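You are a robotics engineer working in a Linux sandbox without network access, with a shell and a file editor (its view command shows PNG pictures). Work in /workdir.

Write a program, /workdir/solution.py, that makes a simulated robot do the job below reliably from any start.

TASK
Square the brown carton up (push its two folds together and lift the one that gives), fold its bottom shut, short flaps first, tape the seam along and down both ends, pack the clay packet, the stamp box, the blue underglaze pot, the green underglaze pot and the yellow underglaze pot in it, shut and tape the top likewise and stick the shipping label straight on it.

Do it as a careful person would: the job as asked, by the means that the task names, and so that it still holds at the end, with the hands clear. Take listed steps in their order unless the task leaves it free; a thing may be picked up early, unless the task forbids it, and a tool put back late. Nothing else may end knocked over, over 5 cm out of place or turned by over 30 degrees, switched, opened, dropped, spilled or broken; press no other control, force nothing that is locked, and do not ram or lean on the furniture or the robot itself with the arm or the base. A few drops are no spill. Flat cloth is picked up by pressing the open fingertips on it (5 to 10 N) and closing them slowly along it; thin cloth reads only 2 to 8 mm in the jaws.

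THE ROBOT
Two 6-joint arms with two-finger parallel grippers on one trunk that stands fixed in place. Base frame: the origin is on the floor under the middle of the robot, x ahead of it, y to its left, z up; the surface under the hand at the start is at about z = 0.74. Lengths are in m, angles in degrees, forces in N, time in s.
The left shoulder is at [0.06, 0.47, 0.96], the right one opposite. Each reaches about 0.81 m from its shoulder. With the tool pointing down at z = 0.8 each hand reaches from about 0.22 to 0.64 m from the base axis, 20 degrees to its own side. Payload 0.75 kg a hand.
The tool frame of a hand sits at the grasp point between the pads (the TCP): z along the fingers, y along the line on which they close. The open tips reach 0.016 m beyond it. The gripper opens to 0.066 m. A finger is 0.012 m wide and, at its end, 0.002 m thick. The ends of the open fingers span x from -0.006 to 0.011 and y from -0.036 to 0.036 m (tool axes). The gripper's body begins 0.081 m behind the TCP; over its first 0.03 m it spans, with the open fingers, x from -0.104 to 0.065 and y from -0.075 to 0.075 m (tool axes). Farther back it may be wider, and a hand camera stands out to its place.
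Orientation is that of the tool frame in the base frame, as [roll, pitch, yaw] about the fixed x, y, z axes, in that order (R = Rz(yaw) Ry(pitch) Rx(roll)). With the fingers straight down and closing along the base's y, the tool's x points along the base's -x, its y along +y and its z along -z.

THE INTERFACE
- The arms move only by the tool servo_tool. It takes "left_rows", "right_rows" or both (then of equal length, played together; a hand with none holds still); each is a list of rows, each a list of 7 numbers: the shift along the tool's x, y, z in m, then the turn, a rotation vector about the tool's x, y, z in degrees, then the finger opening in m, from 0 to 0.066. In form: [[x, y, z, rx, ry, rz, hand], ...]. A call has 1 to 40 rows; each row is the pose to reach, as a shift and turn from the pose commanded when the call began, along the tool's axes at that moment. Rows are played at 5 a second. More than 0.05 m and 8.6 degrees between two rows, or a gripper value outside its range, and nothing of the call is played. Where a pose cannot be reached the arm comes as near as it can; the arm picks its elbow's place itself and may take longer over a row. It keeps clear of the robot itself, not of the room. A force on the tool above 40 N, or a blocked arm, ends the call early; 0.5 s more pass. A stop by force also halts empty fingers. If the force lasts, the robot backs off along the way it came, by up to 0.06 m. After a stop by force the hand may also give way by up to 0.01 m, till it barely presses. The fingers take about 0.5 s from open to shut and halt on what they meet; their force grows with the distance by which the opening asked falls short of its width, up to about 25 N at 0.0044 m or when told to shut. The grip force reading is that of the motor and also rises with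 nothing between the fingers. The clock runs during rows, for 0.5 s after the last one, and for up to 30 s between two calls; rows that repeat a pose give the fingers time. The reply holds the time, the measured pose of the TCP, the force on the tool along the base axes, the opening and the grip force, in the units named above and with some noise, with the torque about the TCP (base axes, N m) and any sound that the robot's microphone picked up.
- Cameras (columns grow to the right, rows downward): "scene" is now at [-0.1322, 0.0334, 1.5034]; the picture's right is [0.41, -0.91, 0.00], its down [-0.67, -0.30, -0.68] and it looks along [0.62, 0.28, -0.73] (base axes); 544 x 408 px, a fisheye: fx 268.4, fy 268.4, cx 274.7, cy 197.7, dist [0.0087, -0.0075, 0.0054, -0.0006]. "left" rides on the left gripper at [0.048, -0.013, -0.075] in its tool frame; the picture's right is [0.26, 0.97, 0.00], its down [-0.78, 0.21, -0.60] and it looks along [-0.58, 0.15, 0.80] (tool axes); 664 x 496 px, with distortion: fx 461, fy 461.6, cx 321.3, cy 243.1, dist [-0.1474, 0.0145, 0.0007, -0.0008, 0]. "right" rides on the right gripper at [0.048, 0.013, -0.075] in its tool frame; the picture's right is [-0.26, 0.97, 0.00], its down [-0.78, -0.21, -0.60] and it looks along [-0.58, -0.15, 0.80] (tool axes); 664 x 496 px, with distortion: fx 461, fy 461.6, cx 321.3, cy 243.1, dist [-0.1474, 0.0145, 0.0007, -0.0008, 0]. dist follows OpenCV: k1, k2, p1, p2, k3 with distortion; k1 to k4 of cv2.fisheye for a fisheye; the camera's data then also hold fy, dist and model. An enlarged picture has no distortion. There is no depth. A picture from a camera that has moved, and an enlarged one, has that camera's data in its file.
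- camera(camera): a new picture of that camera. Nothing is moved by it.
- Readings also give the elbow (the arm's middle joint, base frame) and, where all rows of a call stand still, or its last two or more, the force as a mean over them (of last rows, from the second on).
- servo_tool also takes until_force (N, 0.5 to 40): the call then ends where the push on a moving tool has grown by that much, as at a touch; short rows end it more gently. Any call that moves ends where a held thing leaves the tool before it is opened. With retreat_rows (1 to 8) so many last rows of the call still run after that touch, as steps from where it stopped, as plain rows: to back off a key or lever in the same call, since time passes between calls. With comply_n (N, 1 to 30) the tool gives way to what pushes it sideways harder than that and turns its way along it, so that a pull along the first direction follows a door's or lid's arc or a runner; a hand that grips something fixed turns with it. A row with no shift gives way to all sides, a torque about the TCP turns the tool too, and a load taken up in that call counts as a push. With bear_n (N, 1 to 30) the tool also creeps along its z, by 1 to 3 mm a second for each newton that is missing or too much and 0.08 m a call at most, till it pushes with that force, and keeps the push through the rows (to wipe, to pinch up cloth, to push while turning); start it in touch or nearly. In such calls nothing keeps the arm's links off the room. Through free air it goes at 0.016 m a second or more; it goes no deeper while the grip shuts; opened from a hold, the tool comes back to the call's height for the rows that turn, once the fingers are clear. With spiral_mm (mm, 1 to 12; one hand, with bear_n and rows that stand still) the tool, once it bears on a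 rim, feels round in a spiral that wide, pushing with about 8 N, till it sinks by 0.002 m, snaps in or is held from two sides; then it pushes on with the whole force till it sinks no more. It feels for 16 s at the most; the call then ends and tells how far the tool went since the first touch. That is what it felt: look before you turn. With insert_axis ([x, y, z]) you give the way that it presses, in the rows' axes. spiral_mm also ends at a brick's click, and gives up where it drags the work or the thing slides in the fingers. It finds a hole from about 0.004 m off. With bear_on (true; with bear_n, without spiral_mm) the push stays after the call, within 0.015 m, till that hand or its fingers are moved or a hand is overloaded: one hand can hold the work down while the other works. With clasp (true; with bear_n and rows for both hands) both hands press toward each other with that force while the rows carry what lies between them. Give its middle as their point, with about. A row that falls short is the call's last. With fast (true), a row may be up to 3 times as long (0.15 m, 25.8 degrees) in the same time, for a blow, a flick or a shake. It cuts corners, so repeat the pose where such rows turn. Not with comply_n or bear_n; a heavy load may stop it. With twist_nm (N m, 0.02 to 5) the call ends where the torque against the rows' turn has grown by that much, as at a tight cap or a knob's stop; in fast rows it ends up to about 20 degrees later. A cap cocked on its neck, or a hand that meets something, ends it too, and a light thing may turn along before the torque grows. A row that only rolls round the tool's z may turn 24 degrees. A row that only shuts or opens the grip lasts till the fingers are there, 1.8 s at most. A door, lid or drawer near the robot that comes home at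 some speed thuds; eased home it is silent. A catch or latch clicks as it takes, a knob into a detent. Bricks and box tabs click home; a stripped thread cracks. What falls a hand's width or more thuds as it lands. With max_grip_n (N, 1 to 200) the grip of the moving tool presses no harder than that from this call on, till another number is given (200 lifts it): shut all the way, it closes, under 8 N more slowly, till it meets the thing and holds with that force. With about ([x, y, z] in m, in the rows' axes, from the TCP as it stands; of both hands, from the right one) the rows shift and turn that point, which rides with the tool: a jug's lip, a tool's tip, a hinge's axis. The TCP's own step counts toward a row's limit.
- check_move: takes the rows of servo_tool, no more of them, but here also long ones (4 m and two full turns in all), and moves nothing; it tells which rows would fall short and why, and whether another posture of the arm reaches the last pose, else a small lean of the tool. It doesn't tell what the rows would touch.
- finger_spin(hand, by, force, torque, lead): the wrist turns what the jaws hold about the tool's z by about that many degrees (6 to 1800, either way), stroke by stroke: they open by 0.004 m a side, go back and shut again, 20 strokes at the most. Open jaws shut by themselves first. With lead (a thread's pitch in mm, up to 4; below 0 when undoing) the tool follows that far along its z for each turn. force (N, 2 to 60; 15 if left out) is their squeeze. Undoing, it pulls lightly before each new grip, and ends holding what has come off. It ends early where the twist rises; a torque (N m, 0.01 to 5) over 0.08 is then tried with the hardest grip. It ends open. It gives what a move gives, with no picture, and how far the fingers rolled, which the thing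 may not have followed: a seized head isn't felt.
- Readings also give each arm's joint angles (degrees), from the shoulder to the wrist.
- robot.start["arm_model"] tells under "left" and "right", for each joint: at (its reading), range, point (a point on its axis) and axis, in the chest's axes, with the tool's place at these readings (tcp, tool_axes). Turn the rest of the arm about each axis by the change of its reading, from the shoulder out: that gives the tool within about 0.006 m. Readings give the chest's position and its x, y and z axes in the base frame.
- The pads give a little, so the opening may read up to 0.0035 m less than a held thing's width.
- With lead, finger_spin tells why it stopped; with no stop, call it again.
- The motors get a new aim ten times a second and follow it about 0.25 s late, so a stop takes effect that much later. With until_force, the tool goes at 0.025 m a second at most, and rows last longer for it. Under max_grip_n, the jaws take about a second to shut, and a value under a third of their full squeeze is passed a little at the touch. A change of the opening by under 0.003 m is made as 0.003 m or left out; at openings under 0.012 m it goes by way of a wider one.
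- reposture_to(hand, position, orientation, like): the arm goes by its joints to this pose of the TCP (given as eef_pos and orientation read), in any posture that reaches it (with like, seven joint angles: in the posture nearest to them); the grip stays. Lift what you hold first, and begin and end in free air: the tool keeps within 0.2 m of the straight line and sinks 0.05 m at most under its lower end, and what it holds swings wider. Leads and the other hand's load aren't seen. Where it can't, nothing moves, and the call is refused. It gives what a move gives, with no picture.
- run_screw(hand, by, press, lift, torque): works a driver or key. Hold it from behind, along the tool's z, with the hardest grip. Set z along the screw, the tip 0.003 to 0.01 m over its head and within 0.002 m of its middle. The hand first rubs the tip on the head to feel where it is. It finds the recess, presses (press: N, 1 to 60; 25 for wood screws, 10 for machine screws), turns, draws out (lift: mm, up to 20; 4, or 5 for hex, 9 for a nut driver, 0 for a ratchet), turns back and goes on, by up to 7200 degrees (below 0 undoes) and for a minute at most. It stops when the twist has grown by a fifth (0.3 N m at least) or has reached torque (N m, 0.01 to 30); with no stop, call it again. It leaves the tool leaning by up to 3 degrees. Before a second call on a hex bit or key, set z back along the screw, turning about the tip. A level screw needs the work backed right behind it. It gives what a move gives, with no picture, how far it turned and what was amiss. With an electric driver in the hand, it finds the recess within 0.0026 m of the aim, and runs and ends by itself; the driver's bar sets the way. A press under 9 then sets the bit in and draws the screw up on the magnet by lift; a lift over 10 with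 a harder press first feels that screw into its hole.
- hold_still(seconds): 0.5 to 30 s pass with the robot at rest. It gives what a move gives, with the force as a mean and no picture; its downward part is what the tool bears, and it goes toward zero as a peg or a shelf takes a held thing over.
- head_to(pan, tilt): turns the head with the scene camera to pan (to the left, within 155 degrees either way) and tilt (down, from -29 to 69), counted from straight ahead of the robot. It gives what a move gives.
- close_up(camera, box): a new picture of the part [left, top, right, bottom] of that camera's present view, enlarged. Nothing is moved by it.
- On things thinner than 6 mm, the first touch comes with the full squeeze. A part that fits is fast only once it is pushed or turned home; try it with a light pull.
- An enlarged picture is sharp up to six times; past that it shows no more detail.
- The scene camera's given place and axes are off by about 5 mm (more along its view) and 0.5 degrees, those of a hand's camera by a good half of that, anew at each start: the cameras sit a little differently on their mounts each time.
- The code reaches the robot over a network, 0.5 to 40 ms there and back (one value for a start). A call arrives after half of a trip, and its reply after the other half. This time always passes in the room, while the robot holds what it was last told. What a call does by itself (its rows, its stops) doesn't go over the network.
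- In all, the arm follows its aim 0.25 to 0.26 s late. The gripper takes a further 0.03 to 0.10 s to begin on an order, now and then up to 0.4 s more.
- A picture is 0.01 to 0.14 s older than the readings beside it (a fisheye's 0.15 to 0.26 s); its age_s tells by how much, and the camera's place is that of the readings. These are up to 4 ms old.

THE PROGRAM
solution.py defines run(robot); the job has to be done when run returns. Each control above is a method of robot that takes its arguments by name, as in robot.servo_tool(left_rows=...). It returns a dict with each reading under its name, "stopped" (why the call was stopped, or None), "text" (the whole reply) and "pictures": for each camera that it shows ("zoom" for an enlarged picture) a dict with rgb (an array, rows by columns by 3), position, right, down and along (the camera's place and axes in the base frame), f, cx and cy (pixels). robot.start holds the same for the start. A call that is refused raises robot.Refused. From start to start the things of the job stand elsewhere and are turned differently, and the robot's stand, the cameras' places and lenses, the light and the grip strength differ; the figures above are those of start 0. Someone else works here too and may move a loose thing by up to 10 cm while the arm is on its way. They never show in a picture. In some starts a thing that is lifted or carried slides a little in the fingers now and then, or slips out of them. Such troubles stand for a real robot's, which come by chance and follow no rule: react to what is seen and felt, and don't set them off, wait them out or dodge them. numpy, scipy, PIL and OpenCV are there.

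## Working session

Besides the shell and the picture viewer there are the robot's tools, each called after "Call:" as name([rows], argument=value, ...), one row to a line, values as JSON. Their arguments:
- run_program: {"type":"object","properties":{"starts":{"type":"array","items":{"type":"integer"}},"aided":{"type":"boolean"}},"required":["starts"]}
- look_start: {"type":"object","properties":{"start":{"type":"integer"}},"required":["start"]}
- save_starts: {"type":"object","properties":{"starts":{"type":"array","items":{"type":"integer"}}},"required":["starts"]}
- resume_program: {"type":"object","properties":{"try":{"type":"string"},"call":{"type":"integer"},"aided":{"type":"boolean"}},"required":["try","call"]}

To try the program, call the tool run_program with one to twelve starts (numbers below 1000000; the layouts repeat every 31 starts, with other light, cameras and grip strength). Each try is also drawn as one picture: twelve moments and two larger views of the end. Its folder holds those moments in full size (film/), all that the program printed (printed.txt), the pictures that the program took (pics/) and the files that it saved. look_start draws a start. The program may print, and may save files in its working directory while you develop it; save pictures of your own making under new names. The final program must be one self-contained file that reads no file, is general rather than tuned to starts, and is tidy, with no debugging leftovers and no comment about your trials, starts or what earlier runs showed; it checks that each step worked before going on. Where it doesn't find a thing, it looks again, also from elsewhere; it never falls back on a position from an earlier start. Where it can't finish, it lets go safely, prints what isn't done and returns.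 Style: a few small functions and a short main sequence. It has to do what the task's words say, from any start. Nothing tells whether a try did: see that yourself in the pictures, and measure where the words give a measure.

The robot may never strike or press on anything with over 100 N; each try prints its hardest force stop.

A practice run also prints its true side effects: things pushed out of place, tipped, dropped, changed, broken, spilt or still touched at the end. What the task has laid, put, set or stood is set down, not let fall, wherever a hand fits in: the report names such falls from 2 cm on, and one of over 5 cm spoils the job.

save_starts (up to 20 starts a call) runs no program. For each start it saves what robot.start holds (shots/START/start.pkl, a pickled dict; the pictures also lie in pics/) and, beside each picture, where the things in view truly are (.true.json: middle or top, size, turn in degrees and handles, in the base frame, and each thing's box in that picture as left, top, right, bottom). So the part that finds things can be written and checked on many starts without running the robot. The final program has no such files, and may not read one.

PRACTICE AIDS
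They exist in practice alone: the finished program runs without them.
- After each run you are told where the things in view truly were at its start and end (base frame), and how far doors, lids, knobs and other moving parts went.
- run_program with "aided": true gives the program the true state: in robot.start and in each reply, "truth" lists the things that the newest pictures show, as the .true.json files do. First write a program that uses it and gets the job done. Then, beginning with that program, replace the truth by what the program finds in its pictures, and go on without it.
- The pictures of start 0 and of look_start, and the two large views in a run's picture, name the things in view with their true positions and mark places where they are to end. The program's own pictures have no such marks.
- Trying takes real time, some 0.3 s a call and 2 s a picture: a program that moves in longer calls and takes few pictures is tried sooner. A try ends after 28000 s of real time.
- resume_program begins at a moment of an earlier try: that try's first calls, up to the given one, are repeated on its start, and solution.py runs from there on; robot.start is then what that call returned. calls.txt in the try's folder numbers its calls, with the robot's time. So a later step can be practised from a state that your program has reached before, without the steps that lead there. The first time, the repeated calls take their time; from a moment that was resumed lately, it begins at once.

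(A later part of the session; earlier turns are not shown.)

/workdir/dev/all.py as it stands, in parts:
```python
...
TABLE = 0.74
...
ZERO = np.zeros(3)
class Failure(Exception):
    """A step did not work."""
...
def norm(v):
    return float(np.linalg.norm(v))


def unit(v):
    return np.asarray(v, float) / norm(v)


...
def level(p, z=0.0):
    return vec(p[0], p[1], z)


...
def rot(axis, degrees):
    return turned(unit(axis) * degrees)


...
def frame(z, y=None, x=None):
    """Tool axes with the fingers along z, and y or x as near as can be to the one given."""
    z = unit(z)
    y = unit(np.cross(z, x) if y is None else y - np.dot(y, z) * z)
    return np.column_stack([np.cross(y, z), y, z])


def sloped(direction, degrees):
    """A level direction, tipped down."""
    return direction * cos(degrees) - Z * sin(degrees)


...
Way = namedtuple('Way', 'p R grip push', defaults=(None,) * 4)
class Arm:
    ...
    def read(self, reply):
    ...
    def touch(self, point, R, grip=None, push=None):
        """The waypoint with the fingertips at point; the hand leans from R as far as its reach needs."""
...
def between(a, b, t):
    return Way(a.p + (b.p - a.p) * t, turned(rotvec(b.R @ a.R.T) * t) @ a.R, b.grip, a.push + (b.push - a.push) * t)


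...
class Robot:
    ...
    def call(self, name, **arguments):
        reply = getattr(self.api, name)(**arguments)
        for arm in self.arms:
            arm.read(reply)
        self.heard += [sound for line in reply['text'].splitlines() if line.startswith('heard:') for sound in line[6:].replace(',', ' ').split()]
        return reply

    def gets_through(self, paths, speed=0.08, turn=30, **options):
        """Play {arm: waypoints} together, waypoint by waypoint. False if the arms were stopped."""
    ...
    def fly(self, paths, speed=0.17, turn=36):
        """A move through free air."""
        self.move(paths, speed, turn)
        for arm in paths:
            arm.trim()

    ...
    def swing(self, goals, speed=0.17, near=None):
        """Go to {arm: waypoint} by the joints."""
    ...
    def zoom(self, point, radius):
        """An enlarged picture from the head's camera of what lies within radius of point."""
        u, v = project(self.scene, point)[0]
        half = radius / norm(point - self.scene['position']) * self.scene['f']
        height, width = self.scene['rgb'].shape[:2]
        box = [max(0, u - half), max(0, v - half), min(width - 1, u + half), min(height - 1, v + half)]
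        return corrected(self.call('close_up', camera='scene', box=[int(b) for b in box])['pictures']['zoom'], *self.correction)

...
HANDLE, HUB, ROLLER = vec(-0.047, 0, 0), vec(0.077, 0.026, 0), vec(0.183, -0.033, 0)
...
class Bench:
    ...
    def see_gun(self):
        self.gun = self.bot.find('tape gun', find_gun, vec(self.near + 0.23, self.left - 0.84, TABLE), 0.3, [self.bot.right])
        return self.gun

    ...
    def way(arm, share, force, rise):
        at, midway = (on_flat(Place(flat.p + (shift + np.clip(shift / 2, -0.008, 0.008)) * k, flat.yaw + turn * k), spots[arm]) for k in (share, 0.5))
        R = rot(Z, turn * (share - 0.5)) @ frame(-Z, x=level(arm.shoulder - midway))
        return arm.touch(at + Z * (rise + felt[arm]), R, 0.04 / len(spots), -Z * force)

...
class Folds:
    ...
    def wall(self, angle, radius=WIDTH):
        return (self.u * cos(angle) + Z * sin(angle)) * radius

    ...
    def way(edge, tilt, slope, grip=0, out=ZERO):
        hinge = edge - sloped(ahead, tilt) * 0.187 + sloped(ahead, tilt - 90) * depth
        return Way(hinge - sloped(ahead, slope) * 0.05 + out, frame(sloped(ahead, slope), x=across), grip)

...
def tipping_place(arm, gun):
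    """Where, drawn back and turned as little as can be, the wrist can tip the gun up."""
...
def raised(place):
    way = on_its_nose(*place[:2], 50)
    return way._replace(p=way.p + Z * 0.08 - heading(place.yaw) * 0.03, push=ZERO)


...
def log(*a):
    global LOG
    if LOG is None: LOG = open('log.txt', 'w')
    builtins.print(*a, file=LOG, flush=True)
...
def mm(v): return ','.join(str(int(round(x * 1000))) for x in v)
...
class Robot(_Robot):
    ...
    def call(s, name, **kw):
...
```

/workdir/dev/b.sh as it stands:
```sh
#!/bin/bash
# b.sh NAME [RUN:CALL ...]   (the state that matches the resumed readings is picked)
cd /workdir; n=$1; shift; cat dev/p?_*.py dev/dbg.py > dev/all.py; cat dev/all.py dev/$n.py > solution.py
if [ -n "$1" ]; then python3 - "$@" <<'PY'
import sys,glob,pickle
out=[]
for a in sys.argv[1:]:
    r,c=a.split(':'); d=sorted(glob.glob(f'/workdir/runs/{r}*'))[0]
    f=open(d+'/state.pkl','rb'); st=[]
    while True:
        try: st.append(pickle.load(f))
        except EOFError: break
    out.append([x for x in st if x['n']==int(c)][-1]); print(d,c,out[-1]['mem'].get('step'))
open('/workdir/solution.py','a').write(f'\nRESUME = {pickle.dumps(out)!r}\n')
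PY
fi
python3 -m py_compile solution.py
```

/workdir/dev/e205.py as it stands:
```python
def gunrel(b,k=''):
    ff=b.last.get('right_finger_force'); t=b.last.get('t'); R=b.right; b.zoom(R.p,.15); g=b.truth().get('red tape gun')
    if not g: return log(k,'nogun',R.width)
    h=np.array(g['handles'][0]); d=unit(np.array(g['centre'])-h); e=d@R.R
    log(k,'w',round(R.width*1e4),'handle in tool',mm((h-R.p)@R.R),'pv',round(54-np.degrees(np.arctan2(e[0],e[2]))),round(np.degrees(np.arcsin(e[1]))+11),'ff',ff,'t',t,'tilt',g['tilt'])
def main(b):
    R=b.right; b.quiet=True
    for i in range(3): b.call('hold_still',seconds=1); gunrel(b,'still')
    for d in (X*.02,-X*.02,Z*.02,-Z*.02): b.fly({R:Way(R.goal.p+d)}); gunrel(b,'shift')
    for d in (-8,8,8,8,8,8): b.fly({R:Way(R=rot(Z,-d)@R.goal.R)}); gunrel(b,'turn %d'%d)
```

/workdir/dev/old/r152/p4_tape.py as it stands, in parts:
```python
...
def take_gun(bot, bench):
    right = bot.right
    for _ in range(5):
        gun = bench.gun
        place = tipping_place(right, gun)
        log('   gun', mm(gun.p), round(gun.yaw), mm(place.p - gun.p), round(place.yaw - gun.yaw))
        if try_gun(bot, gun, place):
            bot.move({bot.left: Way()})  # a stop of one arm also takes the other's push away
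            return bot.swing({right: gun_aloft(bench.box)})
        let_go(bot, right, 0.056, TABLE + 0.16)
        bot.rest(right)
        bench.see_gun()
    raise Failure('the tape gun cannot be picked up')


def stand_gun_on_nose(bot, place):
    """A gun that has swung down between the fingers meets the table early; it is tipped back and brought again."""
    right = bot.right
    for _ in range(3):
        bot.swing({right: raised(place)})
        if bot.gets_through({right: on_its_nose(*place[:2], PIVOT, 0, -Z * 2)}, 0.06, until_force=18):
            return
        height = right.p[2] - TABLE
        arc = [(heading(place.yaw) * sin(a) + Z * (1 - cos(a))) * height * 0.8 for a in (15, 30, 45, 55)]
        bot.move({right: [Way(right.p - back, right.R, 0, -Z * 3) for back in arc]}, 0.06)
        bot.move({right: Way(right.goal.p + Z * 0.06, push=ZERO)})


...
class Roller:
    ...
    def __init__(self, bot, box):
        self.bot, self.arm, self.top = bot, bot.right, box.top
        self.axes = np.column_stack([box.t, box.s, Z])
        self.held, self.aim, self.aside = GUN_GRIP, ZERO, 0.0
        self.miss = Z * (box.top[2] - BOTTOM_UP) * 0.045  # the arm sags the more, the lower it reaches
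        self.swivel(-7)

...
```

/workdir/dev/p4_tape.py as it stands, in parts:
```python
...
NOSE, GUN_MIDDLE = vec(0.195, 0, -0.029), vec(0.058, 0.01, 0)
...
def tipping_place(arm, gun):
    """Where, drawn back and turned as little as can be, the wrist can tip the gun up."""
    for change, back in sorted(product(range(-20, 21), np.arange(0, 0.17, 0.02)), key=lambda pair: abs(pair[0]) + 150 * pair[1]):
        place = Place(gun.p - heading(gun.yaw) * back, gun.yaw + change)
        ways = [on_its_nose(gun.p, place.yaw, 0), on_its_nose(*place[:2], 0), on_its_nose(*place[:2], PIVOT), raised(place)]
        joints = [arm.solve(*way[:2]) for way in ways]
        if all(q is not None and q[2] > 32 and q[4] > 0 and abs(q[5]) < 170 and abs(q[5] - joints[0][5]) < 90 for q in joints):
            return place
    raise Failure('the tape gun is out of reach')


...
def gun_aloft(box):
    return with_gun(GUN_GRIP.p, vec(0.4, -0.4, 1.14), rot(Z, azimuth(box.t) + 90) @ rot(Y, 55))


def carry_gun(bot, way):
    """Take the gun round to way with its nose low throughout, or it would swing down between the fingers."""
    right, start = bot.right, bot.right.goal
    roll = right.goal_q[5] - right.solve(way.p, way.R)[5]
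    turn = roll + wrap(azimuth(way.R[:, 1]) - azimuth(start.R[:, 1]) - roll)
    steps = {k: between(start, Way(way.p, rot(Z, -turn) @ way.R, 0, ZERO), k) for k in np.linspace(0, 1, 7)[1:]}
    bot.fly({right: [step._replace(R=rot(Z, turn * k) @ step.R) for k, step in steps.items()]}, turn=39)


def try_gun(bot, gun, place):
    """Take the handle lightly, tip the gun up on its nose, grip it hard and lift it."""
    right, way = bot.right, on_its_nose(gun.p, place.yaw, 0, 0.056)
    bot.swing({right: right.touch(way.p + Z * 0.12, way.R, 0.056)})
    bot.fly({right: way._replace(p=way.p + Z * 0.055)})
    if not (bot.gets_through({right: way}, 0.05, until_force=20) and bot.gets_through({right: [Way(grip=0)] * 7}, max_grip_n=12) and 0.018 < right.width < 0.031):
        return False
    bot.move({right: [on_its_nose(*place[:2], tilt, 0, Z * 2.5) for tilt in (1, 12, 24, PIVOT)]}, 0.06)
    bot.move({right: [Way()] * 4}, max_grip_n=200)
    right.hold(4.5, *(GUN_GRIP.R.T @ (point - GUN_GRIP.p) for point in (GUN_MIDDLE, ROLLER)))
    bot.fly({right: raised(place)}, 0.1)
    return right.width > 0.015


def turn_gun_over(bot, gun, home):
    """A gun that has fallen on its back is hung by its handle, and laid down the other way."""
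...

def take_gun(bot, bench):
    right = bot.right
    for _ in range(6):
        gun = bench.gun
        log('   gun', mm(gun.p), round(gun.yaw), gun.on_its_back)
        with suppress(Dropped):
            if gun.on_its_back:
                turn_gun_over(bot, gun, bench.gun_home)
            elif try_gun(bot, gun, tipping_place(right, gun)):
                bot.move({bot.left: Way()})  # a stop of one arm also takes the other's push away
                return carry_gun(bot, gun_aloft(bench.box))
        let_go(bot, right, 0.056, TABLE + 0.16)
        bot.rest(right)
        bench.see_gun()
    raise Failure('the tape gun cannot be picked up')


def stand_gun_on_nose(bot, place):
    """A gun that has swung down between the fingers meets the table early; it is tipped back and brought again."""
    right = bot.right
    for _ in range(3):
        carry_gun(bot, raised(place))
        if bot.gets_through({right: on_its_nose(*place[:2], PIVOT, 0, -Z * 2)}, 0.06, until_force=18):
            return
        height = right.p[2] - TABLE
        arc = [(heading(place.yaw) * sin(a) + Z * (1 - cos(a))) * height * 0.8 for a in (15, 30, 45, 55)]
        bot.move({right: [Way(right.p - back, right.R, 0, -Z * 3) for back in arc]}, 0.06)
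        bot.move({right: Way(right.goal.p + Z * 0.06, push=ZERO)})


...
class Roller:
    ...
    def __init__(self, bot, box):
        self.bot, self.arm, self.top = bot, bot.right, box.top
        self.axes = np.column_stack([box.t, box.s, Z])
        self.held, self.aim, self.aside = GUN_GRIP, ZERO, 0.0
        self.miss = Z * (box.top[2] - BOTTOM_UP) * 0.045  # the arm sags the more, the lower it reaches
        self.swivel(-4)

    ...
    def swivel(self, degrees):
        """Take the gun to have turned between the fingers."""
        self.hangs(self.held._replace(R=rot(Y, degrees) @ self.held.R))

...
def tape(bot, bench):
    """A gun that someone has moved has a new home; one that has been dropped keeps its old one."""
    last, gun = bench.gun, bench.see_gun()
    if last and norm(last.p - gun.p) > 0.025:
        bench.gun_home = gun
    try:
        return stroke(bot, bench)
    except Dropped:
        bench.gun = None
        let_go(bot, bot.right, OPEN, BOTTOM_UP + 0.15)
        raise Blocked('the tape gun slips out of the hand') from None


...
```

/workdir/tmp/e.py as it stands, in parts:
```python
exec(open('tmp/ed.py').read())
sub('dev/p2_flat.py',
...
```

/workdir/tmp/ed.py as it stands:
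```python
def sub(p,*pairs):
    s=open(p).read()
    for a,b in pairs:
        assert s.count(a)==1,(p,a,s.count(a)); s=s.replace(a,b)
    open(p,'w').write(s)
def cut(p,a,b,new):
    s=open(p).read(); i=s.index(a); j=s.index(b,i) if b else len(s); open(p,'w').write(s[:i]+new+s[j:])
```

Call:
resume_program(try="164_start160", call=248, aided=true)

```text
start 160: the program ran to its end; ended at 531 s after 26 calls; force stops 0; side effects: tape gun is still touched; picture: runs/166_start160/film.png
truly, at the start (base frame, m): brown carton middle [0.388, -0.106, 0.742], turned -81.0 degrees; clay packet middle [0.54, 0.319, 0.759], turned -61.0 degrees; brown carton inside top [0.339, -0.114, 0.818], turned -81.0 degrees; stamp box middle [0.465, 0.139, 0.756], turned -99.0 degrees; blue underglaze pot middle [0.369, 0.176, 0.763], turned -87.0 degrees; green underglaze pot middle [0.318, 0.311, 0.763], turned 55.0 degrees; yellow underglaze pot middle [0.404, 0.058, 0.763], turned -6.0 degrees; shipping label middle [0.574, 0.174, 0.815], turned -92.0 degrees; brown carton left bottom flap middle [0.294, -0.086, 0.748], turned to 0.0 degrees (shut 90.0, open 0.0); brown carton front bottom flap middle [0.295, -0.121, 0.742], turned to 0.0 degrees (shut 90.0, open 0.0); brown carton left wall middle [0.382, -0.071, 0.748], turned to 2.0 degrees (shut 90.0, open 0.0); brown carton left top flap middle [0.471, -0.057, 0.748], turned to 0.0 degrees (shut 90.0, open 0.0); brown carton back bottom flap middle [0.319, -0.269, 0.751], turned to 0.0 degrees (shut 90.0, open 0.0); brown carton front top flap middle [0.481, -0.091, 0.742], turned to 0.0 degrees (shut 90.0, open 0.0); brown carton back wall middle [0.412, -0.254, 0.751], turned to 178.0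 degrees (shut 90.0, open 0.0); red wedge middle [0.425, 0.786, 0.797], turned -90.0 degrees
truly, at the end (base frame, m): brown carton middle [0.349, -0.153, 0.871], turned -40.0 degrees; clay packet middle [0.284, 0.451, 0.759], turned -91.0 degrees; brown carton inside top [0.399, -0.095, 0.921], turned -40.0 degrees; stamp box middle [0.389, 0.452, 0.756], turned -90.0 degrees; blue underglaze pot middle [0.348, 0.539, 0.763], turned -86.0 degrees; green underglaze pot middle [0.285, 0.541, 0.763], turned 55.0 degrees; yellow underglaze pot middle [0.406, 0.54, 0.763], turned -6.0 degrees; shipping label middle [0.574, 0.174, 0.815], turned -92.0 degrees; red tape gun middle [0.387, -0.421, 1.103], turned -165.0 degrees; brown carton back bottom flap middle [0.428, -0.069, 0.927], turned to 90.5 degrees (shut 90.0, open 0.0); brown carton back wall middle [0.453, -0.04, 0.871], turned to 92.4 degrees (shut 90.0, open 0.0); brown carton left bottom flap middle [0.344, -0.05, 0.921], turned to 93.4 degrees (shut 90.0, open 0.0); brown carton front bottom flap middle [0.374, -0.124, 0.927], turned to 90.4 degrees (shut 90.0, open 0.0); brown carton left wall middle [0.316, -0.024, 0.871], turned to 87.6 degrees (shut 90.0, open 0.0); brown carton right bottom flap middle [0.458, -0.144, 0.919], turned to 96.3 degrees (shut 90.0, open 0.0); brown carton back top flap middle [0.452, -0.041, 0.778], turned to 1.9 degrees (shut 90.0, open 0.0)
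truly, parts that move: brown carton left bottom flap turns from 90 (shut) to 0 (open) degrees: 0 at the start, 0 to 93.4 on the way, 93.4 at the end; brown carton front bottom flap turns from 90 (shut) to 0 (open) degrees: 0 at the start, 0 to 90.4 on the way, 90.4 at the end; brown carton left wall turns from 90 (shut) to 0 (open) degrees: 2 at the start, 2 to 87.6 on the way, 87.6 at the end; brown carton left top flap turns from 90 (shut) to 0 (open) degrees: 0 at the start, 0 to 0 on the way, 0 at the end; brown carton back bottom flap turns from 90 (shut) to 0 (open) degrees: 0 at the start, 0 to 90.5 on the way, 90.5 at the end; brown carton front top flap turns from 90 (shut) to 0 (open) degrees: 0 at the start, 0 to 0 on the way, 0 at the end; brown carton back wall turns from 90 (shut) to 0 (open) degrees: 178 at the start, 92.4 to 178 on the way, 92.4 at the end; brown carton back top flap turns from 90 (shut) to 0 (open) degrees: 1.9 at the start, 1.9 to 1.9 on the way, 1.9 at the end
```

```bash
cd /workdir; cut -c1-220 runs/166_start160/log.txt
```

```text
still w 218 handle in tool -35,-6,-39 pv 10 1 ff 22.2 t 518.9 tilt 66
still w 218 handle in tool -35,-6,-40 pv 11 1 ff 22.1 t 520.5 tilt 66
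still w 218 handle in tool -35,-6,-39 pv 11 1 ff 22.2 t 522.1 tilt 66
shift w 218 handle in tool -35,-5,-40 pv 11 1 ff 21.9 t 522.9 tilt 65
shift w 218 handle in tool -34,-5,-39 pv 10 1 ff 22.1 t 523.6 tilt 65
shift w 218 handle in tool -35,-5,-40 pv 11 0 ff 22.0 t 524.4 tilt 66
shift w 218 handle in tool -34,-5,-39 pv 11 1 ff 21.8 t 525.2 tilt 66
turn -8 w 218 handle in tool -33,-6,-40 pv 11 0 ff 21.4 t 526.2 tilt 66
turn 8 w 218 handle in tool -34,-5,-39 pv 11 0 ff 22.0 t 527.2 tilt 66
turn 8 w 218 handle in tool -35,-5,-39 pv 11 0 ff 22.2 t 528.2 tilt 66
turn 8 w 218 handle in tool -35,-3,-39 pv 11 1 ff 22.0 t 529.2 tilt 66
turn 8 w 218 handle in tool -36,-1,-39 pv 11 1 ff 21.4 t 530.2 tilt 66
turn 8 w 218 handle in tool -35,0,-39 pv 12 1 ff 21.3 t 531.2 tilt 66
```

```bash
cd /workdir; python3 - <<'E'
s=open('dev/e205.py').read()
s=s[:s.index('def main')]+'''def main(b):
    R=b.right; b.quiet=True
    b.call('hold_still',seconds=8); gunrel(b,'still')
    home=b.bench.gun_home; place=tipping_place(R,home); way=raised(place); start=R.goal; turn=-218.6
    for k in np.linspace(0,1,13)[1:]:
        s=between(start, Way(way.p, rot(Z, -turn) @ way.R, 0, ZERO), k)
        b.fly({R:s._replace(R=rot(Z,turn*k)@s.R)},turn=39); log(R); gunrel(b,round(k,2))
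'''
open('dev/e205.py','w').write(s)
E
dev/b.sh e205 164_start160:248
```

```text
/workdir/runs/164_start160 248 long
```

Call:
resume_program(try="164_start160", call=248, aided=true)

```text
start 160: the program ran to its end; ended at 540 s after 26 calls; force stops 0; side effects: tape gun is still touched; picture: runs/167_start160/film.png
truly, at the start (base frame, m): brown carton middle [0.388, -0.106, 0.742], turned -81.0 degrees; clay packet middle [0.54, 0.319, 0.759], turned -61.0 degrees; brown carton inside top [0.339, -0.114, 0.818], turned -81.0 degrees; stamp box middle [0.465, 0.139, 0.756], turned -99.0 degrees; blue underglaze pot middle [0.369, 0.176, 0.763], turned -87.0 degrees; green underglaze pot middle [0.318, 0.311, 0.763], turned 55.0 degrees; yellow underglaze pot middle [0.404, 0.058, 0.763], turned -6.0 degrees; shipping label middle [0.574, 0.174, 0.815], turned -92.0 degrees; brown carton left bottom flap middle [0.294, -0.086, 0.748], turned to 0.0 degrees (shut 90.0, open 0.0); brown carton front bottom flap middle [0.295, -0.121, 0.742], turned to 0.0 degrees (shut 90.0, open 0.0); brown carton left wall middle [0.382, -0.071, 0.748], turned to 2.0 degrees (shut 90.0, open 0.0); brown carton left top flap middle [0.471, -0.057, 0.748], turned to 0.0 degrees (shut 90.0, open 0.0); brown carton back bottom flap middle [0.319, -0.269, 0.751], turned to 0.0 degrees (shut 90.0, open 0.0); brown carton front top flap middle [0.481, -0.091, 0.742], turned to 0.0 degrees (shut 90.0, open 0.0); brown carton back wall middle [0.412, -0.254, 0.751], turned to 178.0 degrees (shut 90.0, open 0.0); red wedge middle [0.425, 0.786, 0.797], turned -90.0 degrees
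truly, at the end (base frame, m): brown carton middle [0.349, -0.153, 0.871], turned -40.0 degrees; clay packet middle [0.284, 0.451, 0.759], turned -91.0 degrees; brown carton inside top [0.399, -0.095, 0.921], turned -40.0 degrees; stamp box middle [0.389, 0.452, 0.756], turned -90.0 degrees; blue underglaze pot middle [0.348, 0.539, 0.763], turned -86.0 degrees; green underglaze pot middle [0.285, 0.541, 0.763], turned 55.0 degrees; yellow underglaze pot middle [0.406, 0.54, 0.763], turned -6.0 degrees; shipping label middle [0.574, 0.174, 0.815], turned -92.0 degrees; red tape gun middle [0.508, -0.472, 0.951], turned 8.0 degrees; brown carton back bottom flap middle [0.428, -0.069, 0.927], turned to 90.5 degrees (shut 90.0, open 0.0); brown carton back wall middle [0.453, -0.04, 0.871], turned to 92.4 degrees (shut 90.0, open 0.0); brown carton left bottom flap middle [0.344, -0.05, 0.921], turned to 93.4 degrees (shut 90.0, open 0.0); brown carton front bottom flap middle [0.374, -0.124, 0.927], turned to 90.4 degrees (shut 90.0, open 0.0); brown carton left wall middle [0.316, -0.024, 0.871], turned to 87.6 degrees (shut 90.0, open 0.0); brown carton back top flap middle [0.452, -0.041, 0.778], turned to 1.9 degrees (shut 90.0, open 0.0); brown carton right wall middle [0.486, -0.169, 0.871], turned to 87.6 degrees (shut 90.0, open 0.0)
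truly, parts that move: brown carton left bottom flap turns from 90 (shut) to 0 (open) degrees: 0 at the start, 0 to 93.4 on the way, 93.4 at the end; brown carton front bottom flap turns from 90 (shut) to 0 (open) degrees: 0 at the start, 0 to 90.4 on the way, 90.4 at the end; brown carton left wall turns from 90 (shut) to 0 (open) degrees: 2 at the start, 2 to 87.6 on the way, 87.6 at the end; brown carton left top flap turns from 90 (shut) to 0 (open) degrees: 0 at the start, 0 to 0 on the way, 0 at the end; brown carton back bottom flap turns from 90 (shut) to 0 (open) degrees: 0 at the start, 0 to 90.5 on the way, 90.5 at the end; brown carton front top flap turns from 90 (shut) to 0 (open) degrees: 0 at the start, 0 to 0 on the way, 0 at the end; brown carton back wall turns from 90 (shut) to 0 (open) degrees: 178 at the start, 92.4 to 178 on the way, 92.4 at the end; brown carton back top flap turns from 90 (shut) to 0 (open) degrees: 1.9 at the start, 1.9 to 1.9 on the way, 1.9 at the end
```

```bash
cd /workdir; cut -c1-220 runs/167_start160/log.txt
```

```text
still w 218 handle in tool -35,-5,-39 pv 11 1 ff 22.1 t 525.9 tilt 66
R p407,-408,1130 e1,1,3 r0,0,0 f5,0,-1 w22 q8,-11,91,6,81,-23 |
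0.08 w 218 handle in tool -36,-2,-39 pv 11 0 ff 21.8 t 527.1 tilt 65
R p412,-416,1117 e1,0,3 r0,0,0 f2,-1,-2 w22 q9,-11,94,0,78,-4 |
0.17 w 218 handle in tool -36,1,-38 pv 10 0 ff 21.9 t 528.3 tilt 65
R p418,-423,1101 e1,2,-1 r0,0,0 f1,0,-1 w22 q12,-10,95,-7,76,17 |
0.25 w 218 handle in tool -35,5,-39 pv 10 0 ff 21.6 t 529.5 tilt 64
R p423,-433,1087 e0,0,-2 r0,0,0 f-4,-2,-7 w22 q13,-7,95,-12,77,38 |
0.33 w 218 handle in tool -33,7,-40 pv 11 0 ff 22.2 t 530.7 tilt 64
R p429,-441,1077 e0,0,1 r0,0,0 f-5,-2,-7 w22 q13,-4,93,-16,80,56 |
0.42 w 218 handle in tool -30,10,-41 pv 12 0 ff 22.0 t 531.9 tilt 64
R p435,-450,1064 e0,-1,0 r0,0,0 f-6,-1,-7 w22 q13,0,91,-17,83,74 |
0.5 w 218 handle in tool -27,11,-41 pv 11 0 ff 21.2 t 533.1 tilt 63
R p440,-457,1051 e0,0,0 r0,0,0 f-6,-1,-6 w22 q11,4,88,-17,86,90 |
0.58 w 218 handle in tool -23,10,-43 pv 12 0 ff 20.8 t 534.3 tilt 63
R p447,-465,1037 e0,1,-1 r0,0,0 f-6,-1,-7 w22 q10,8,85,-16,89,106 |
0.67 w 218 handle in tool -20,10,-44 pv 11 0 ff 21.6 t 535.5 tilt 63
R p452,-473,1025 e0,0,0 r0,0,0 f-6,-1,-6 w22 q7,13,82,-14,92,122 |
0.75 w 218 handle in tool -17,7,-44 pv 12 0 ff 22.3 t 536.7 tilt 63
R p458,-483,1013 e0,-1,1 r0,0,0 f-6,0,-6 w22 q4,16,80,-11,94,137 |
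0.83 w 218 handle in tool -16,4,-44 pv 12 0 ff 21.5 t 537.9 tilt 62
R p464,-490,1000 e0,0,0 r0,0,0 f-6,0,-6 w22 q1,19,77,-8,95,153 |
0.92 w 218 handle in tool -15,1,-45 pv 12 0 ff 22.0 t 539.1 tilt 62
R p471,-499,986 e1,-1,0 r0,0,0 f-8,-1,-5 w22 q-1,21,76,-4,94,168 |
1.0 w 218 handle in tool -15,-3,-44 pv 12 0 ff 21.7 t 540.3 tilt 62
```

```bash
cd /workdir; grep -n -A62 "^ROLLER\b\|^ROLLER =\|^HUB" dev/p1_sight.py | sed -n 1,110p; grep -n -A14 "def see_gun" dev/*.py | grep -v all.py; grep -n -A12 "^def let_go" dev/p*.py; cat dev/p7_main.py; cat dev/e202.py
```

```text
--
dev/p1_sight.py:527:    def see_gun(self):
dev/p1_sight.py-528-        self.gun = self.bot.find('tape gun', find_gun, vec(self.near + 0.23, self.left - 0.84, TABLE), 0.3, [self.bot.right])
dev/p1_sight.py-529-        return self.gun
dev/p1_sight.py-530-
dev/p1_sight.py-531-    def see_flat(self):
dev/p1_sight.py-532-        self.flat = self.bot.find('carton', lambda picture: find_flat(picture, self.near, self.left),
dev/p1_sight.py-533-                                  vec(self.near + 0.19, self.left - 0.5, TABLE), 0.38, self.bot.arms)
dev/p1_sight.py-534-        return self.flat
dev/p1_sight.py-535-
dev/p1_sight.py-536-    def see_tube(self, spread):
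dev/p1_sight.py-537-        self.bot.rest(*self.bot.arms)
dev/p1_sight.py-538-        self.tube = self.bot.find('carton', lambda picture: find_tube(picture, self.tube, spread), self.tube.p + heading(self.tube.yaw) * 0.05, 0.28)
dev/p1_sight.py-539-        return self.tube
dev/p1_sight.py-540-
dev/p1_sight.py-541-    def see_box(self, long, short, free=None):
dev/p2_moves.py:40:def let_go_of_short_flaps(bot, arms, box, angle):
dev/p2_moves.py-41-    bot.move(only(arms, together([along_short_flaps(bot, box, angle, radius, opening)
dev/p2_moves.py-42-                                  for radius, opening in ((0.055, 0.02), (0.055, 0.04), (0.055, 0.06), (0.14, 0.06))])), 0.1)
dev/p2_moves.py-43-
dev/p2_moves.py-44-
dev/p2_moves.py-45-def skew(box):
dev/p2_moves.py-46-    """By how much the short walls are turned from square."""
dev/p2_moves.py-47-    return wrap(azimuth(box.s) - azimuth(box.t) + 90)
dev/p2_moves.py-48-
dev/p2_moves.py-49-
dev/p2_moves.py-50-def near_to(box, goal, slack=1):
dev/p2_moves.py-51-    return max(norm(box.top - goal.top) / 0.02, abs(wrap(azimuth(box.t) - azimuth(goal.t))) / 4, abs(skew(box)) / 6.5) < slack
dev/p2_moves.py-52-
--
dev/p5_items.py:94:def let_go(bot, arm, opening, height):
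dev/p5_items.py-95-    arm.hold(0, ZERO, ZERO)
dev/p5_items.py-96-    bot.move({arm: [Way(grip=opening)] * 3}, max_grip_n=200)
dev/p5_items.py-97-    bot.fly({arm: arm.touch(level(arm.goal.p, height) + arm.goal.R @ Z * TIP, arm.goal.R, None, ZERO)}, 0.12)
dev/p5_items.py-98-
dev/p5_items.py-99-
dev/p5_items.py-100-def pick(bot, bench, name, arms, height):
dev/p5_items.py-101-    """The grasp, and how far the hand found the good from where the head's camera sees it."""
dev/p5_items.py-102-    for attempt in range(8):
dev/p5_items.py-103-        good, grasp = bench.goods[name], choose_grasp(bench, name, arms)
dev/p5_items.py-104-        arm, way = grasp.arm, grasp_way(grasp, good, OPEN)
dev/p5_items.py-105-        seen = look_closely(bot, arm, way, name, good, height) or (attempt > 1 and good)
dev/p5_items.py-106-        if seen and (seen.kind is not good.kind or norm(seen.p - good.p) > 0.016):


# ---------------------------------------------------------------- the job

STEPS = (('check the arms by their cameras', true_up),
         ('make room on the table', clear_the_table),
         ('square the carton up', open_carton),
         ('stand it bottom up', stand_up),
         ('spread the long bottom flaps', spread_bottom),
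         ('fold the short bottom flaps', shut_short_flaps),
         ('shut and tape the bottom', seal),
         ('turn the carton over', turn_over),
         ('bend the top flaps out', flare),
         ('pack the goods', pack_all),
         ('raise the top flaps', bring_back),
         ('fold the short top flaps', shut_short_flaps),
         ('shut and tape the top', seal),
         ('stick the label on', stick_label))


def persist(bot, bench, step):
    """Do a step. Where an arm meets something or a thing is lost from sight, back off, look and begin anew."""
    for _ in range(2):
        with suppress(Blocked, Unseen):
            return step(bot, bench)
        log('BLOCKED', bot.n)
        bot.back_off(*bot.arms)
        bench.see_carton()
    return step(bot, bench)


def run(robot):
    bot, to_do = Robot(robot), list(STEPS)
    try:
        bench = Bench(bot)
        for _, step in STEPS:
            persist(bot, bench, step)
            del to_do[0]
    except Exception as trouble:
        print(f'Stopped: {trouble}. Not done: {"; ".join(name for name, _ in to_do)}.')
        with suppress(Failure, robot.Refused):
            bot.back_off(*bot.arms)
def main(b):
    b.quiet=True; B=b.bench; B.gun=None
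    log('TAPE',tape(b,B)); b.zoom(B.gun_home.p,.3); B.see_box(90,90); log('taped',is_taped(b,B.box)); b.rest(b.right); b.snap()
```

```bash
cd /workdir; grep -n "ROLLER\b" dev/p1_sight.py | head -5; sed -n '/^HANDLE\|^ROLL\b\|^ROLL,\|^Gun =/,/^def find_held_gun/p' dev/p1_sight.py | head -90; sed -n 505,530p dev/p1_sight.py; sed -n 54,100p dev/p2_moves.py; grep -n "^BLOCKED\|^25[0-9] \|^47[0-9] " runs/164_start160/log.txt runs/164_start172/log.txt runs/164_start167/log.txt | cut -c1-150;  sed -n 205,214p runs/164_start167/log.txt | cut -c1-150
```

```text
206:HANDLE, HUB, ROLLER = vec(-0.047, 0, 0), vec(0.077, 0.026, 0), vec(0.183, -0.033, 0)
210:HELD_GUN = joined(*(disc(radius, centre + Z * z)._replace(body=np.zeros((0, 3))) for radius, centre, z in ((0.054, HUB, 0.024), (0.012, ROLLER, 0.025))),
211:                  disc(0.0375, HUB + Z * 0.027), line(ROLLER + vec(0.012, 0, -0.024), ROLLER + vec(0.012, 0, 0.024), 12))
421:    log('   gun score', round(score, 2), mm(seen + turn @ ROLLER - origin - axes @ ROLLER))
422:    return (seen, turn) if score > 0.57 and norm(seen - origin + (turn - axes) @ ROLLER) < 0.05 else None
HANDLE, HUB, ROLLER = vec(-0.047, 0, 0), vec(0.077, 0.026, 0), vec(0.183, -0.033, 0)
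GUN = joined(disc(0.054, Z * 0.793)._replace(body=np.zeros((0, 3))), disc(0.0375, Z * 0.796), outline(oblong(0.13, 0.021, 0.784, HANDLE - HUB), 10))
SIDE_PLATE = np.array([(0.067, 0.015, 0.796), (0.194, 0.031, 0.799), (0.24, 0.04, 0.799), (0.164, -0.037, 0.798), (0.067, -0.039, 0.795)])
GUN_ON_ITS_BACK = outline(SIDE_PLATE, 10)._replace(body=np.array([(0, 0, 0.77), (0.025, 0, 0.77), (0.13, -0.05, 0.793), (0.15, -0.05, 0.793)]))
HELD_GUN = joined(*(disc(radius, centre + Z * z)._replace(body=np.zeros((0, 3))) for radius, centre, z in ((0.054, HUB, 0.024), (0.012, ROLLER, 0.025))),
                  disc(0.0375, HUB + Z * 0.027), line(ROLLER + vec(0.012, 0, -0.024), ROLLER + vec(0.012, 0, 0.024), 12))

# Where the gun is to be gripped, and the way of its nose.
Gun = namedtuple('Gun', 'p yaw on_its_back')

# The width is what the jaws take, at the height grasp.
Kind = namedtuple('Kind', 'width length height grasp weight colour shape')
Good = namedtuple('Good', 'p yaw score kind')


def packet(width, length, height, weight, colour):
    return Kind(width, length, height, 0.031, weight, colour, cuboid(width, length, height))


def standing_pot(colour):
    return Kind(0.042, 0.042, 0.046, 0.038, 0.8, colour, disc(0.021, Z * (TABLE + 0.046)))


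def lying_pot(colour):
    """Its sides at the height of its axis, and the rims of its ends."""
    ends = [Z * (TABLE + 0.021) + Y * y for y in (-0.023, 0.023)]
    rim = [(X * cos(a) + Z * sin(a)) * 0.021 for a in range(0, 361, 30)]
    shape = joined(*(line(ends[0] + rim[k], ends[1] + rim[k], 8) for k in (0, 6)),
                   *(line(end + a, end + b, 1, unit(a + b), Y * np.sign(end[1])) for end in ends for a, b in zip(rim, rim[1:])))
    return Kind(0.042, 0.046, 0.042, 0.03, 0.8, colour, shape._replace(body=np.array([end * (1, 0.88, 1) + point for end in ends for point in rim[1:6]])))


GOODS = {'stamp box': [packet(0.05, 0.075, 0.032, 0.6, 'orange')], 'clay packet': [packet(0.052, 0.085, 0.038, 3, 'pale')],
         **{colour + ' pot': [standing_pot(colour), lying_pot(colour)] for colour in ('yellow', 'blue', 'green')}}


def from_above(picture, colour, xs, ys):
    """The mask of a colour on a grid of the table's level."""
    return sampled(picture, coloured(picture, colour).astype(np.float32), np.stack(np.broadcast_arrays(xs[:, None], ys, TABLE), axis=-1)) > 0.5


def find_table(picture):
    """The near edge and the left edge of the work table."""
    xs, ys = np.arange(0.2, 0.7, 0.004), np.arange(-0.5, 0.6, 0.004)
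    green = from_above(picture, 'table', xs, ys)
    near = xs[np.argmax(green[:, ys < 0.22].mean(axis=1) > 0.2)]
    return near, ys[green[(xs > near) & (xs < near + 0.3)].mean(axis=0) > 0.3].max(initial=0)


def best_fit(picture, shape, colour, guesses, span, turn, least=0.45):
    place = fit(picture, shape, colour, guesses[:5], span, turn) if guesses else None
    return place if place and place.score > least else None


def find_flat(picture, near, left):
    xs, ys = np.arange(near, near + 0.42, 0.005), np.arange(-0.65, left, 0.005)
    i, j = np.nonzero(from_above(picture, 'card', xs, ys))
    guesses = [Place(vec(np.median(xs[i]), np.median(ys[j]), TABLE), -70)] if len(i) > 1000 else []
    return best_fit(picture, FLAT, 'card', guesses, 0.06, 90)


def find_label(picture):
    guesses = [g for g in blobs(picture, 'white', LABEL_LEVEL, 0.002, 0.012) if 0.4 < g.p[0] < 0.8 and -0.15 < g.p[1] < 0.4]
    return best_fit(picture, LABEL, 'white', guesses, 0.03, 50, 0.55)


def paper(picture):
    """The picture with the label all white, print and all, and the rest dark."""
    pale = hue_mask(picture, (0, 360), (0, 0.2), (0.5, 2)) & ~hue_mask(picture, (80, 175), (0.09, 1))
    mask = (pale | coloured(picture, 'red')).astype(np.uint8)
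    size = int(0.012 * picture['f'])
    mask = cv2.morphologyEx(mask, cv2.MORPH_CLOSE, cv2.getStructuringElement(cv2.MORPH_ELLIPSE, (size, size)))
    return dict(picture, rgb=np.dstack([mask * 200 + 50] * 3))


def find_held_label(picture, corner, yaw):
    """The near right corner of the label that hangs from the left hand."""
    at, droop = Z * corner[2], sloped(X, 36)
    shape = joined(line(at, at + Y * 0.03, 12), line(at, at + droop * 0.025, 6))
    body = np.array([at + droop * a + Y * b for a, b in product((0.003, 0.012), (0.003, 0.012, 0.024))])
    return best_fit(paper(picture), shape._replace(body=body), 'white', [Place(corner, yaw)], 0.024, 20, 0.62)


def find_gun(picture):
    for shape, height, grip in ((GUN, 0.796, -HUB), (GUN_ON_ITS_BACK, 0.768, X * 0.005)):
        place = best_fit(picture, shape, 'red', [g for g in blobs(picture, 'red', height, 0.0015) if g.p[1] < -0.18], 0.025, 180, 0.55)
        if place:
            return Gun(level(place.p + rot(Z, place.yaw) @ grip, TABLE + 0.029), place.yaw, shape is not GUN)
    return None

        local = (np.reshape(points, (-1, 3)) - level(block.p, TABLE)) @ rot(Z, block.yaw)
        q = abs(local) - (block.length / 2, block.width / 2, block.height)
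        least = min(least, np.min(np.linalg.norm(np.maximum(q, 0), axis=1) + np.minimum(q.max(axis=1), 0)))
    return least


class Bench:
    """What has been seen of the table and the things on it."""

    def __init__(self, bot):
        self.bot, self.goods, self.tube, self.box = bot, {}, None, None
        bot.rest(*bot.arms)
        bot.look()
        self.near, self.left = find_table(bot.scene)
        self.see_label()
        self.gun_home = self.see_gun()
        self.see_flat()

    def see_label(self):
        self.label = self.bot.find('label', find_label, vec(self.near + 0.33, self.left - 0.18, LABEL_LEVEL), 0.22, [self.bot.left])
        return self.label

    def see_gun(self):
        self.gun = self.bot.find('tape gun', find_gun, vec(self.near + 0.23, self.left - 0.84, TABLE), 0.3, [self.bot.right])
        return self.gun

def bring_to(bot, bench, goal, long, short=0):
    """Stand the open carton at goal."""
    for _ in range(4):
        if near_to(bench.see_box(long, short), goal):
            return
        pinch_short_flaps(bot, bot.arms, bench.box, -short)
        carry(bot, bench.box, goal, -short, 0.5 if bench.goods else 2)
        let_go_of_short_flaps(bot, bot.arms, goal, -short)
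        bench.box = goal._replace(flaps=bench.box.flaps)
    raise Failure('the carton cannot be moved into place')


def clasp(bot, centre, direction, roll, force=0, gap=0.0, tilt=6):
    """The open jaws astride two opposite corners; at roll 0 the cameras are up, at -180 down."""
    ways, facing = {}, heading(min(direction, 105))
    if roll > 0:  # low hands slope, to clear the table
        tilt = max(tilt, np.interp(centre[2] - TABLE, (0.07, 0.115), (32, 6)))
    for arm in bot.arms:
        out, back = heading(direction) * arm.sign, facing * arm.sign
        R = rot(np.cross(back, Z), tilt) @ rot(facing, roll) @ frame(-back, x=Z)
        ways[arm] = at_tip(centre + out * CLASP_REACH + back * gap, R, OPEN, -out * force, across=-0.01)
    return ways


def clasp_centre(box):
    return level(box.top, max(box.top[2] - CLASP_DEPTH, TABLE + 0.07))


def take_by_corners(bot, bench, force):
    for aside in (0, 4, -4, 7):
        box = bench.see_box(bench.box.flaps[::2], 90)
        centre, direction = clasp_centre(box), azimuth(box.t) - SLANT + aside
        bot.swing(clasp(bot, centre + Z * 0.09, direction, 12, 0, 0.075))
        bot.fly(clasp(bot, centre + Z * 0.035, direction, 12, 0, 0.045))
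        bot.move(together([clasp(bot, centre, direction, 12, 0, 0.015), clasp(bot, centre, direction, 12, force)]), 0.04)
        log('   clasp', round(norm(bot.left.tip() - bot.right.tip()) - 2 * CLASP_REACH, 3), *bot.arms); bot.angles()
        if norm(bot.left.tip() - bot.right.tip()) < 2 * CLASP_REACH + 0.018:
            return centre, direction
        unclasp(bot, centre, direction, 12)
    raise Failure('the carton cannot be clasped')


def unclasp(bot, centre, direction, roll):
    away = ((0, 0, 6), (0.005, 0.02, 6), (0.035, 0.05, 8), (0.12, 0.075, 30))
    bot.fly(together([clasp(bot, centre + Z * up, direction, roll, 0, gap, tilt) for up, gap, tilt in away]), 0.1)


runs/164_start160/log.txt:121:BLOCKED 251
runs/164_start160/log.txt:123:254 box 405,-97,927 140 skew -1 err 5,0 0,1 98,97,91,94 fb=90 rb=96
runs/164_start160/log.txt:125:258 box 405,-100,927 140 skew -1 err 4,0 1,1 97,97,91,91 bb=90 fb=90 ft=2 lb=93 rb=96
runs/164_start160/log.txt:129:BLOCKED 260
runs/164_start172/log.txt:126:251 R p418,-444,1102 e0,0,0 r0,0,0 f0,-1,-1 w0 q6,-11,96,-5,78,19 |
runs/164_start172/log.txt:127:BLOCKED 253
runs/164_start172/log.txt:129:256 box 390,-92,927 142 skew -3 err 0,1 0,0 99,99,91,92 fb=90 rb=96
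runs/164_start172/log.txt:135:BLOCKED 262
runs/164_start167/log.txt:87:250 seen -71,3,12 miss 0,0,0
runs/164_start167/log.txt:91:252 seen -47,3,12 miss 0,0,0
runs/164_start167/log.txt:95:254 seen -13,-2,12 miss 0,0,0
runs/164_start167/log.txt:99:257 seen 20,-2,12 miss 0,0,-1
runs/164_start167/log.txt:103:259 seen 51,-5,12 miss 0,0,-1
runs/164_start167/log.txt:210:472 box 433,-95,851 141 skew 2 err 1,1 0,-1 41,94,87,90 bb=90 bt=90 fb=90 ft=42 lt=92 rt=90
runs/164_start167/log.txt:212:479 box 433,-96,851 142 skew 2 err 2,1 1,-1 90,92,90,94 bb=90 bt=90 fb=90 ft=90 lb=90 lt=92 rt=95
4,1 -2,0 l:111,-14,-53 r:-112,-4,-54 L13,49,45 e1,0,-5 R-5,-32,10 e-1,-3,6 bb=90 bt=90 fb=90 ft=35 lt=92 lw=87 rt=90
3,1 5,0 l:111,-14,-54 r:-112,-4,-54 L11,39,34 e9,6,0 R-5,-32,10 e-1,-3,6 bb=90 bt=90 fb=90 ft=57 lt=92 lw=87 rt=90
 l:111,-14,-54 r:-112,-4,-54 L9,32,12 e8,4,8 R-5,-32,10 e0,-3,6 bb=90 bt=90 fb=90 ft=90 lt=92 lw=87 rt=90
   score 0.069 41,89,89,88
   score 0.075 41,94,87,90
472 box 433,-95,851 141 skew 2 err 1,1 0,-1 41,94,87,90 bb=90 bt=90 fb=90 ft=42 lt=92 rt=90
   score 0.086 90,92,90,94
479 box 433,-96,851 142 skew 2 err 2,1 1,-1 90,92,90,94 bb=90 bt=90 fb=90 ft=90 lb=90 lt=92 rt=95
   gun 644,-614,769 -1 False
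FAILURE the tape gun is out of reach [('main', 2442), ('persist', 2280), ('seal', 1907), ('tape', 1886), ('stroke', 1870), ('take_gun', 1685), ('tippi
```

```bash
cd /workdir; mkdir -p dev/old/r164; cp dev/p?_*.py dev/old/r164/; python3 - <<'E'
exec(open('tmp/ed.py').read())
P='dev/p4_tape.py'
cut(P,'def carry_gun(','def try_gun(','')
sub(P,("        carry_gun(bot, raised(place))\n","        bot.swing({right: raised(place)})\n"),
 ("return carry_gun(bot, gun_aloft(bench.box))","return bot.swing({right: gun_aloft(bench.box)})"),
 ("self.swivel(-4)","self.swivel(-7)"),
 ('''can tip the gun up."""''','''can tip the gun up; None if that is nowhere."""'''),
 ("            return place\n    raise Failure('the tape gun is out of reach')","            return place\n    return None"),
 ('''def take_gun(bot, bench):
    right = bot.right
    for _ in range(6):
        gun = bench.gun
''','''def drag_gun(bot, gun, shift):
    """Draw the gun along the table with the fingertips on its roll. The hand leans away from the wall."""
    right, axes = bot.right, frame(sloped(-Y, 52), x=Z)
    middle = (GUN_MIDDLE - HANDLE) * (1, -1, 1) if gun.on_its_back else GUN_MIDDLE
    spot = level(gun.p + rot(Z, gun.yaw) @ middle, TABLE + 0.057)
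    bot.swing({right: right.touch(spot + Y * 0.03 + Z * 0.1, axes, 0.03)})
    bot.gets_through({right: [right.touch(spot + Z * 0.004, axes), right.touch(spot, axes, None, -Z * 9),
                              right.touch(spot + shift, axes, None, unit(shift) * 5 - Z * 9), Way(push=ZERO)]}, 0.05)


def take_gun(bot, bench):
    right, home = bot.right, bench.gun_home
    for _ in range(8):
        gun = bench.gun
        place, shift = tipping_place(right, gun), (home.p - gun.p) * (not gun.on_its_back, 1, 0)
'''),
 ('''            if gun.on_its_back:
                turn_gun_over(bot, gun, bench.gun_home)
            elif try_gun(bot, gun, tipping_place(right, gun)):
''','''            if shift[1] > 0.025 or not (place or gun.on_its_back):
                drag_gun(bot, gun, shift)
            elif gun.on_its_back:
                turn_gun_over(bot, gun, home)
            elif try_gun(bot, gun, place):
'''),
 ('''    """A gun that someone has moved has a new home; one that has been dropped keeps its old one."""
    last, gun = bench.gun, bench.see_gun()
    if last and norm(last.p - gun.p) > 0.025:
        bench.gun_home = gun
''','''    """The gun goes back to where it lay, within easy reach; that place changes if someone has moved it, but not if it fell."""
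    last, gun = bench.gun, bench.see_gun()
    home = gun if last and norm(last.p - gun.p) > 0.025 else bench.gun_home
    out = level(home.p - bot.right.shoulder)
    bench.gun_home = home._replace(p=home.p - unit(out) * max(0, norm(out) - 0.56))
'''))
E
cat tmp/ed.py; sed -n '/^def drag_gun/,/^def stand_gun/p' dev/p4_tape.py; cat > dev/e206.py <<'E'
def main(b):
    b.quiet=True; B=b.bench; B.gun=None
    log('TAPE',tape(b,B)); b.zoom(B.gun_home.p,.3); b.gun(); log('home',mm(B.gun_home.p),B.gun_home.yaw)
E
dev/b.sh e206 164_start160:258 164_start172:260 164_start167:479
```

```text
def sub(p,*pairs):
    s=open(p).read()
    for a,b in pairs:
        assert s.count(a)==1,(p,a,s.count(a)); s=s.replace(a,b)
    open(p,'w').write(s)
def cut(p,a,b,new):
    s=open(p).read(); i=s.index(a); j=s.index(b,i) if b else len(s); open(p,'w').write(s[:i]+new+s[j:])
def drag_gun(bot, gun, shift):
    """Draw the gun along the table with the fingertips on its roll. The hand leans away from the wall."""
    right, axes = bot.right, frame(sloped(-Y, 52), x=Z)
    middle = (GUN_MIDDLE - HANDLE) * (1, -1, 1) if gun.on_its_back else GUN_MIDDLE
    spot = level(gun.p + rot(Z, gun.yaw) @ middle, TABLE + 0.057)
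    bot.swing({right: right.touch(spot + Y * 0.03 + Z * 0.1, axes, 0.03)})
    bot.gets_through({right: [right.touch(spot + Z * 0.004, axes), right.touch(spot, axes, None, -Z * 9),
                              right.touch(spot + shift, axes, None, unit(shift) * 5 - Z * 9), Way(push=ZERO)]}, 0.05)


def take_gun(bot, bench):
    right, home = bot.right, bench.gun_home
    for _ in range(8):
        gun = bench.gun
        place, shift = tipping_place(right, gun), (home.p - gun.p) * (not gun.on_its_back, 1, 0)
        log('   gun', mm(gun.p), round(gun.yaw), gun.on_its_back)
        with suppress(Dropped):
            if shift[1] > 0.025 or not (place or gun.on_its_back):
                drag_gun(bot, gun, shift)
            elif gun.on_its_back:
                turn_gun_over(bot, gun, home)
            elif try_gun(bot, gun, place):
                bot.move({bot.left: Way()})  # a stop of one arm also takes the other's push away
                return bot.swing({right: gun_aloft(bench.box)})
        let_go(bot, right, 0.056, TABLE + 0.16)
        bot.rest(right)
        bench.see_gun()
    raise Failure('the tape gun cannot be picked up')


def stand_gun_on_nose(bot, place):
/workdir/runs/164_start160 258 long
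/workdir/runs/164_start172 260 long
/workdir/runs/164_start167 479 long2
```

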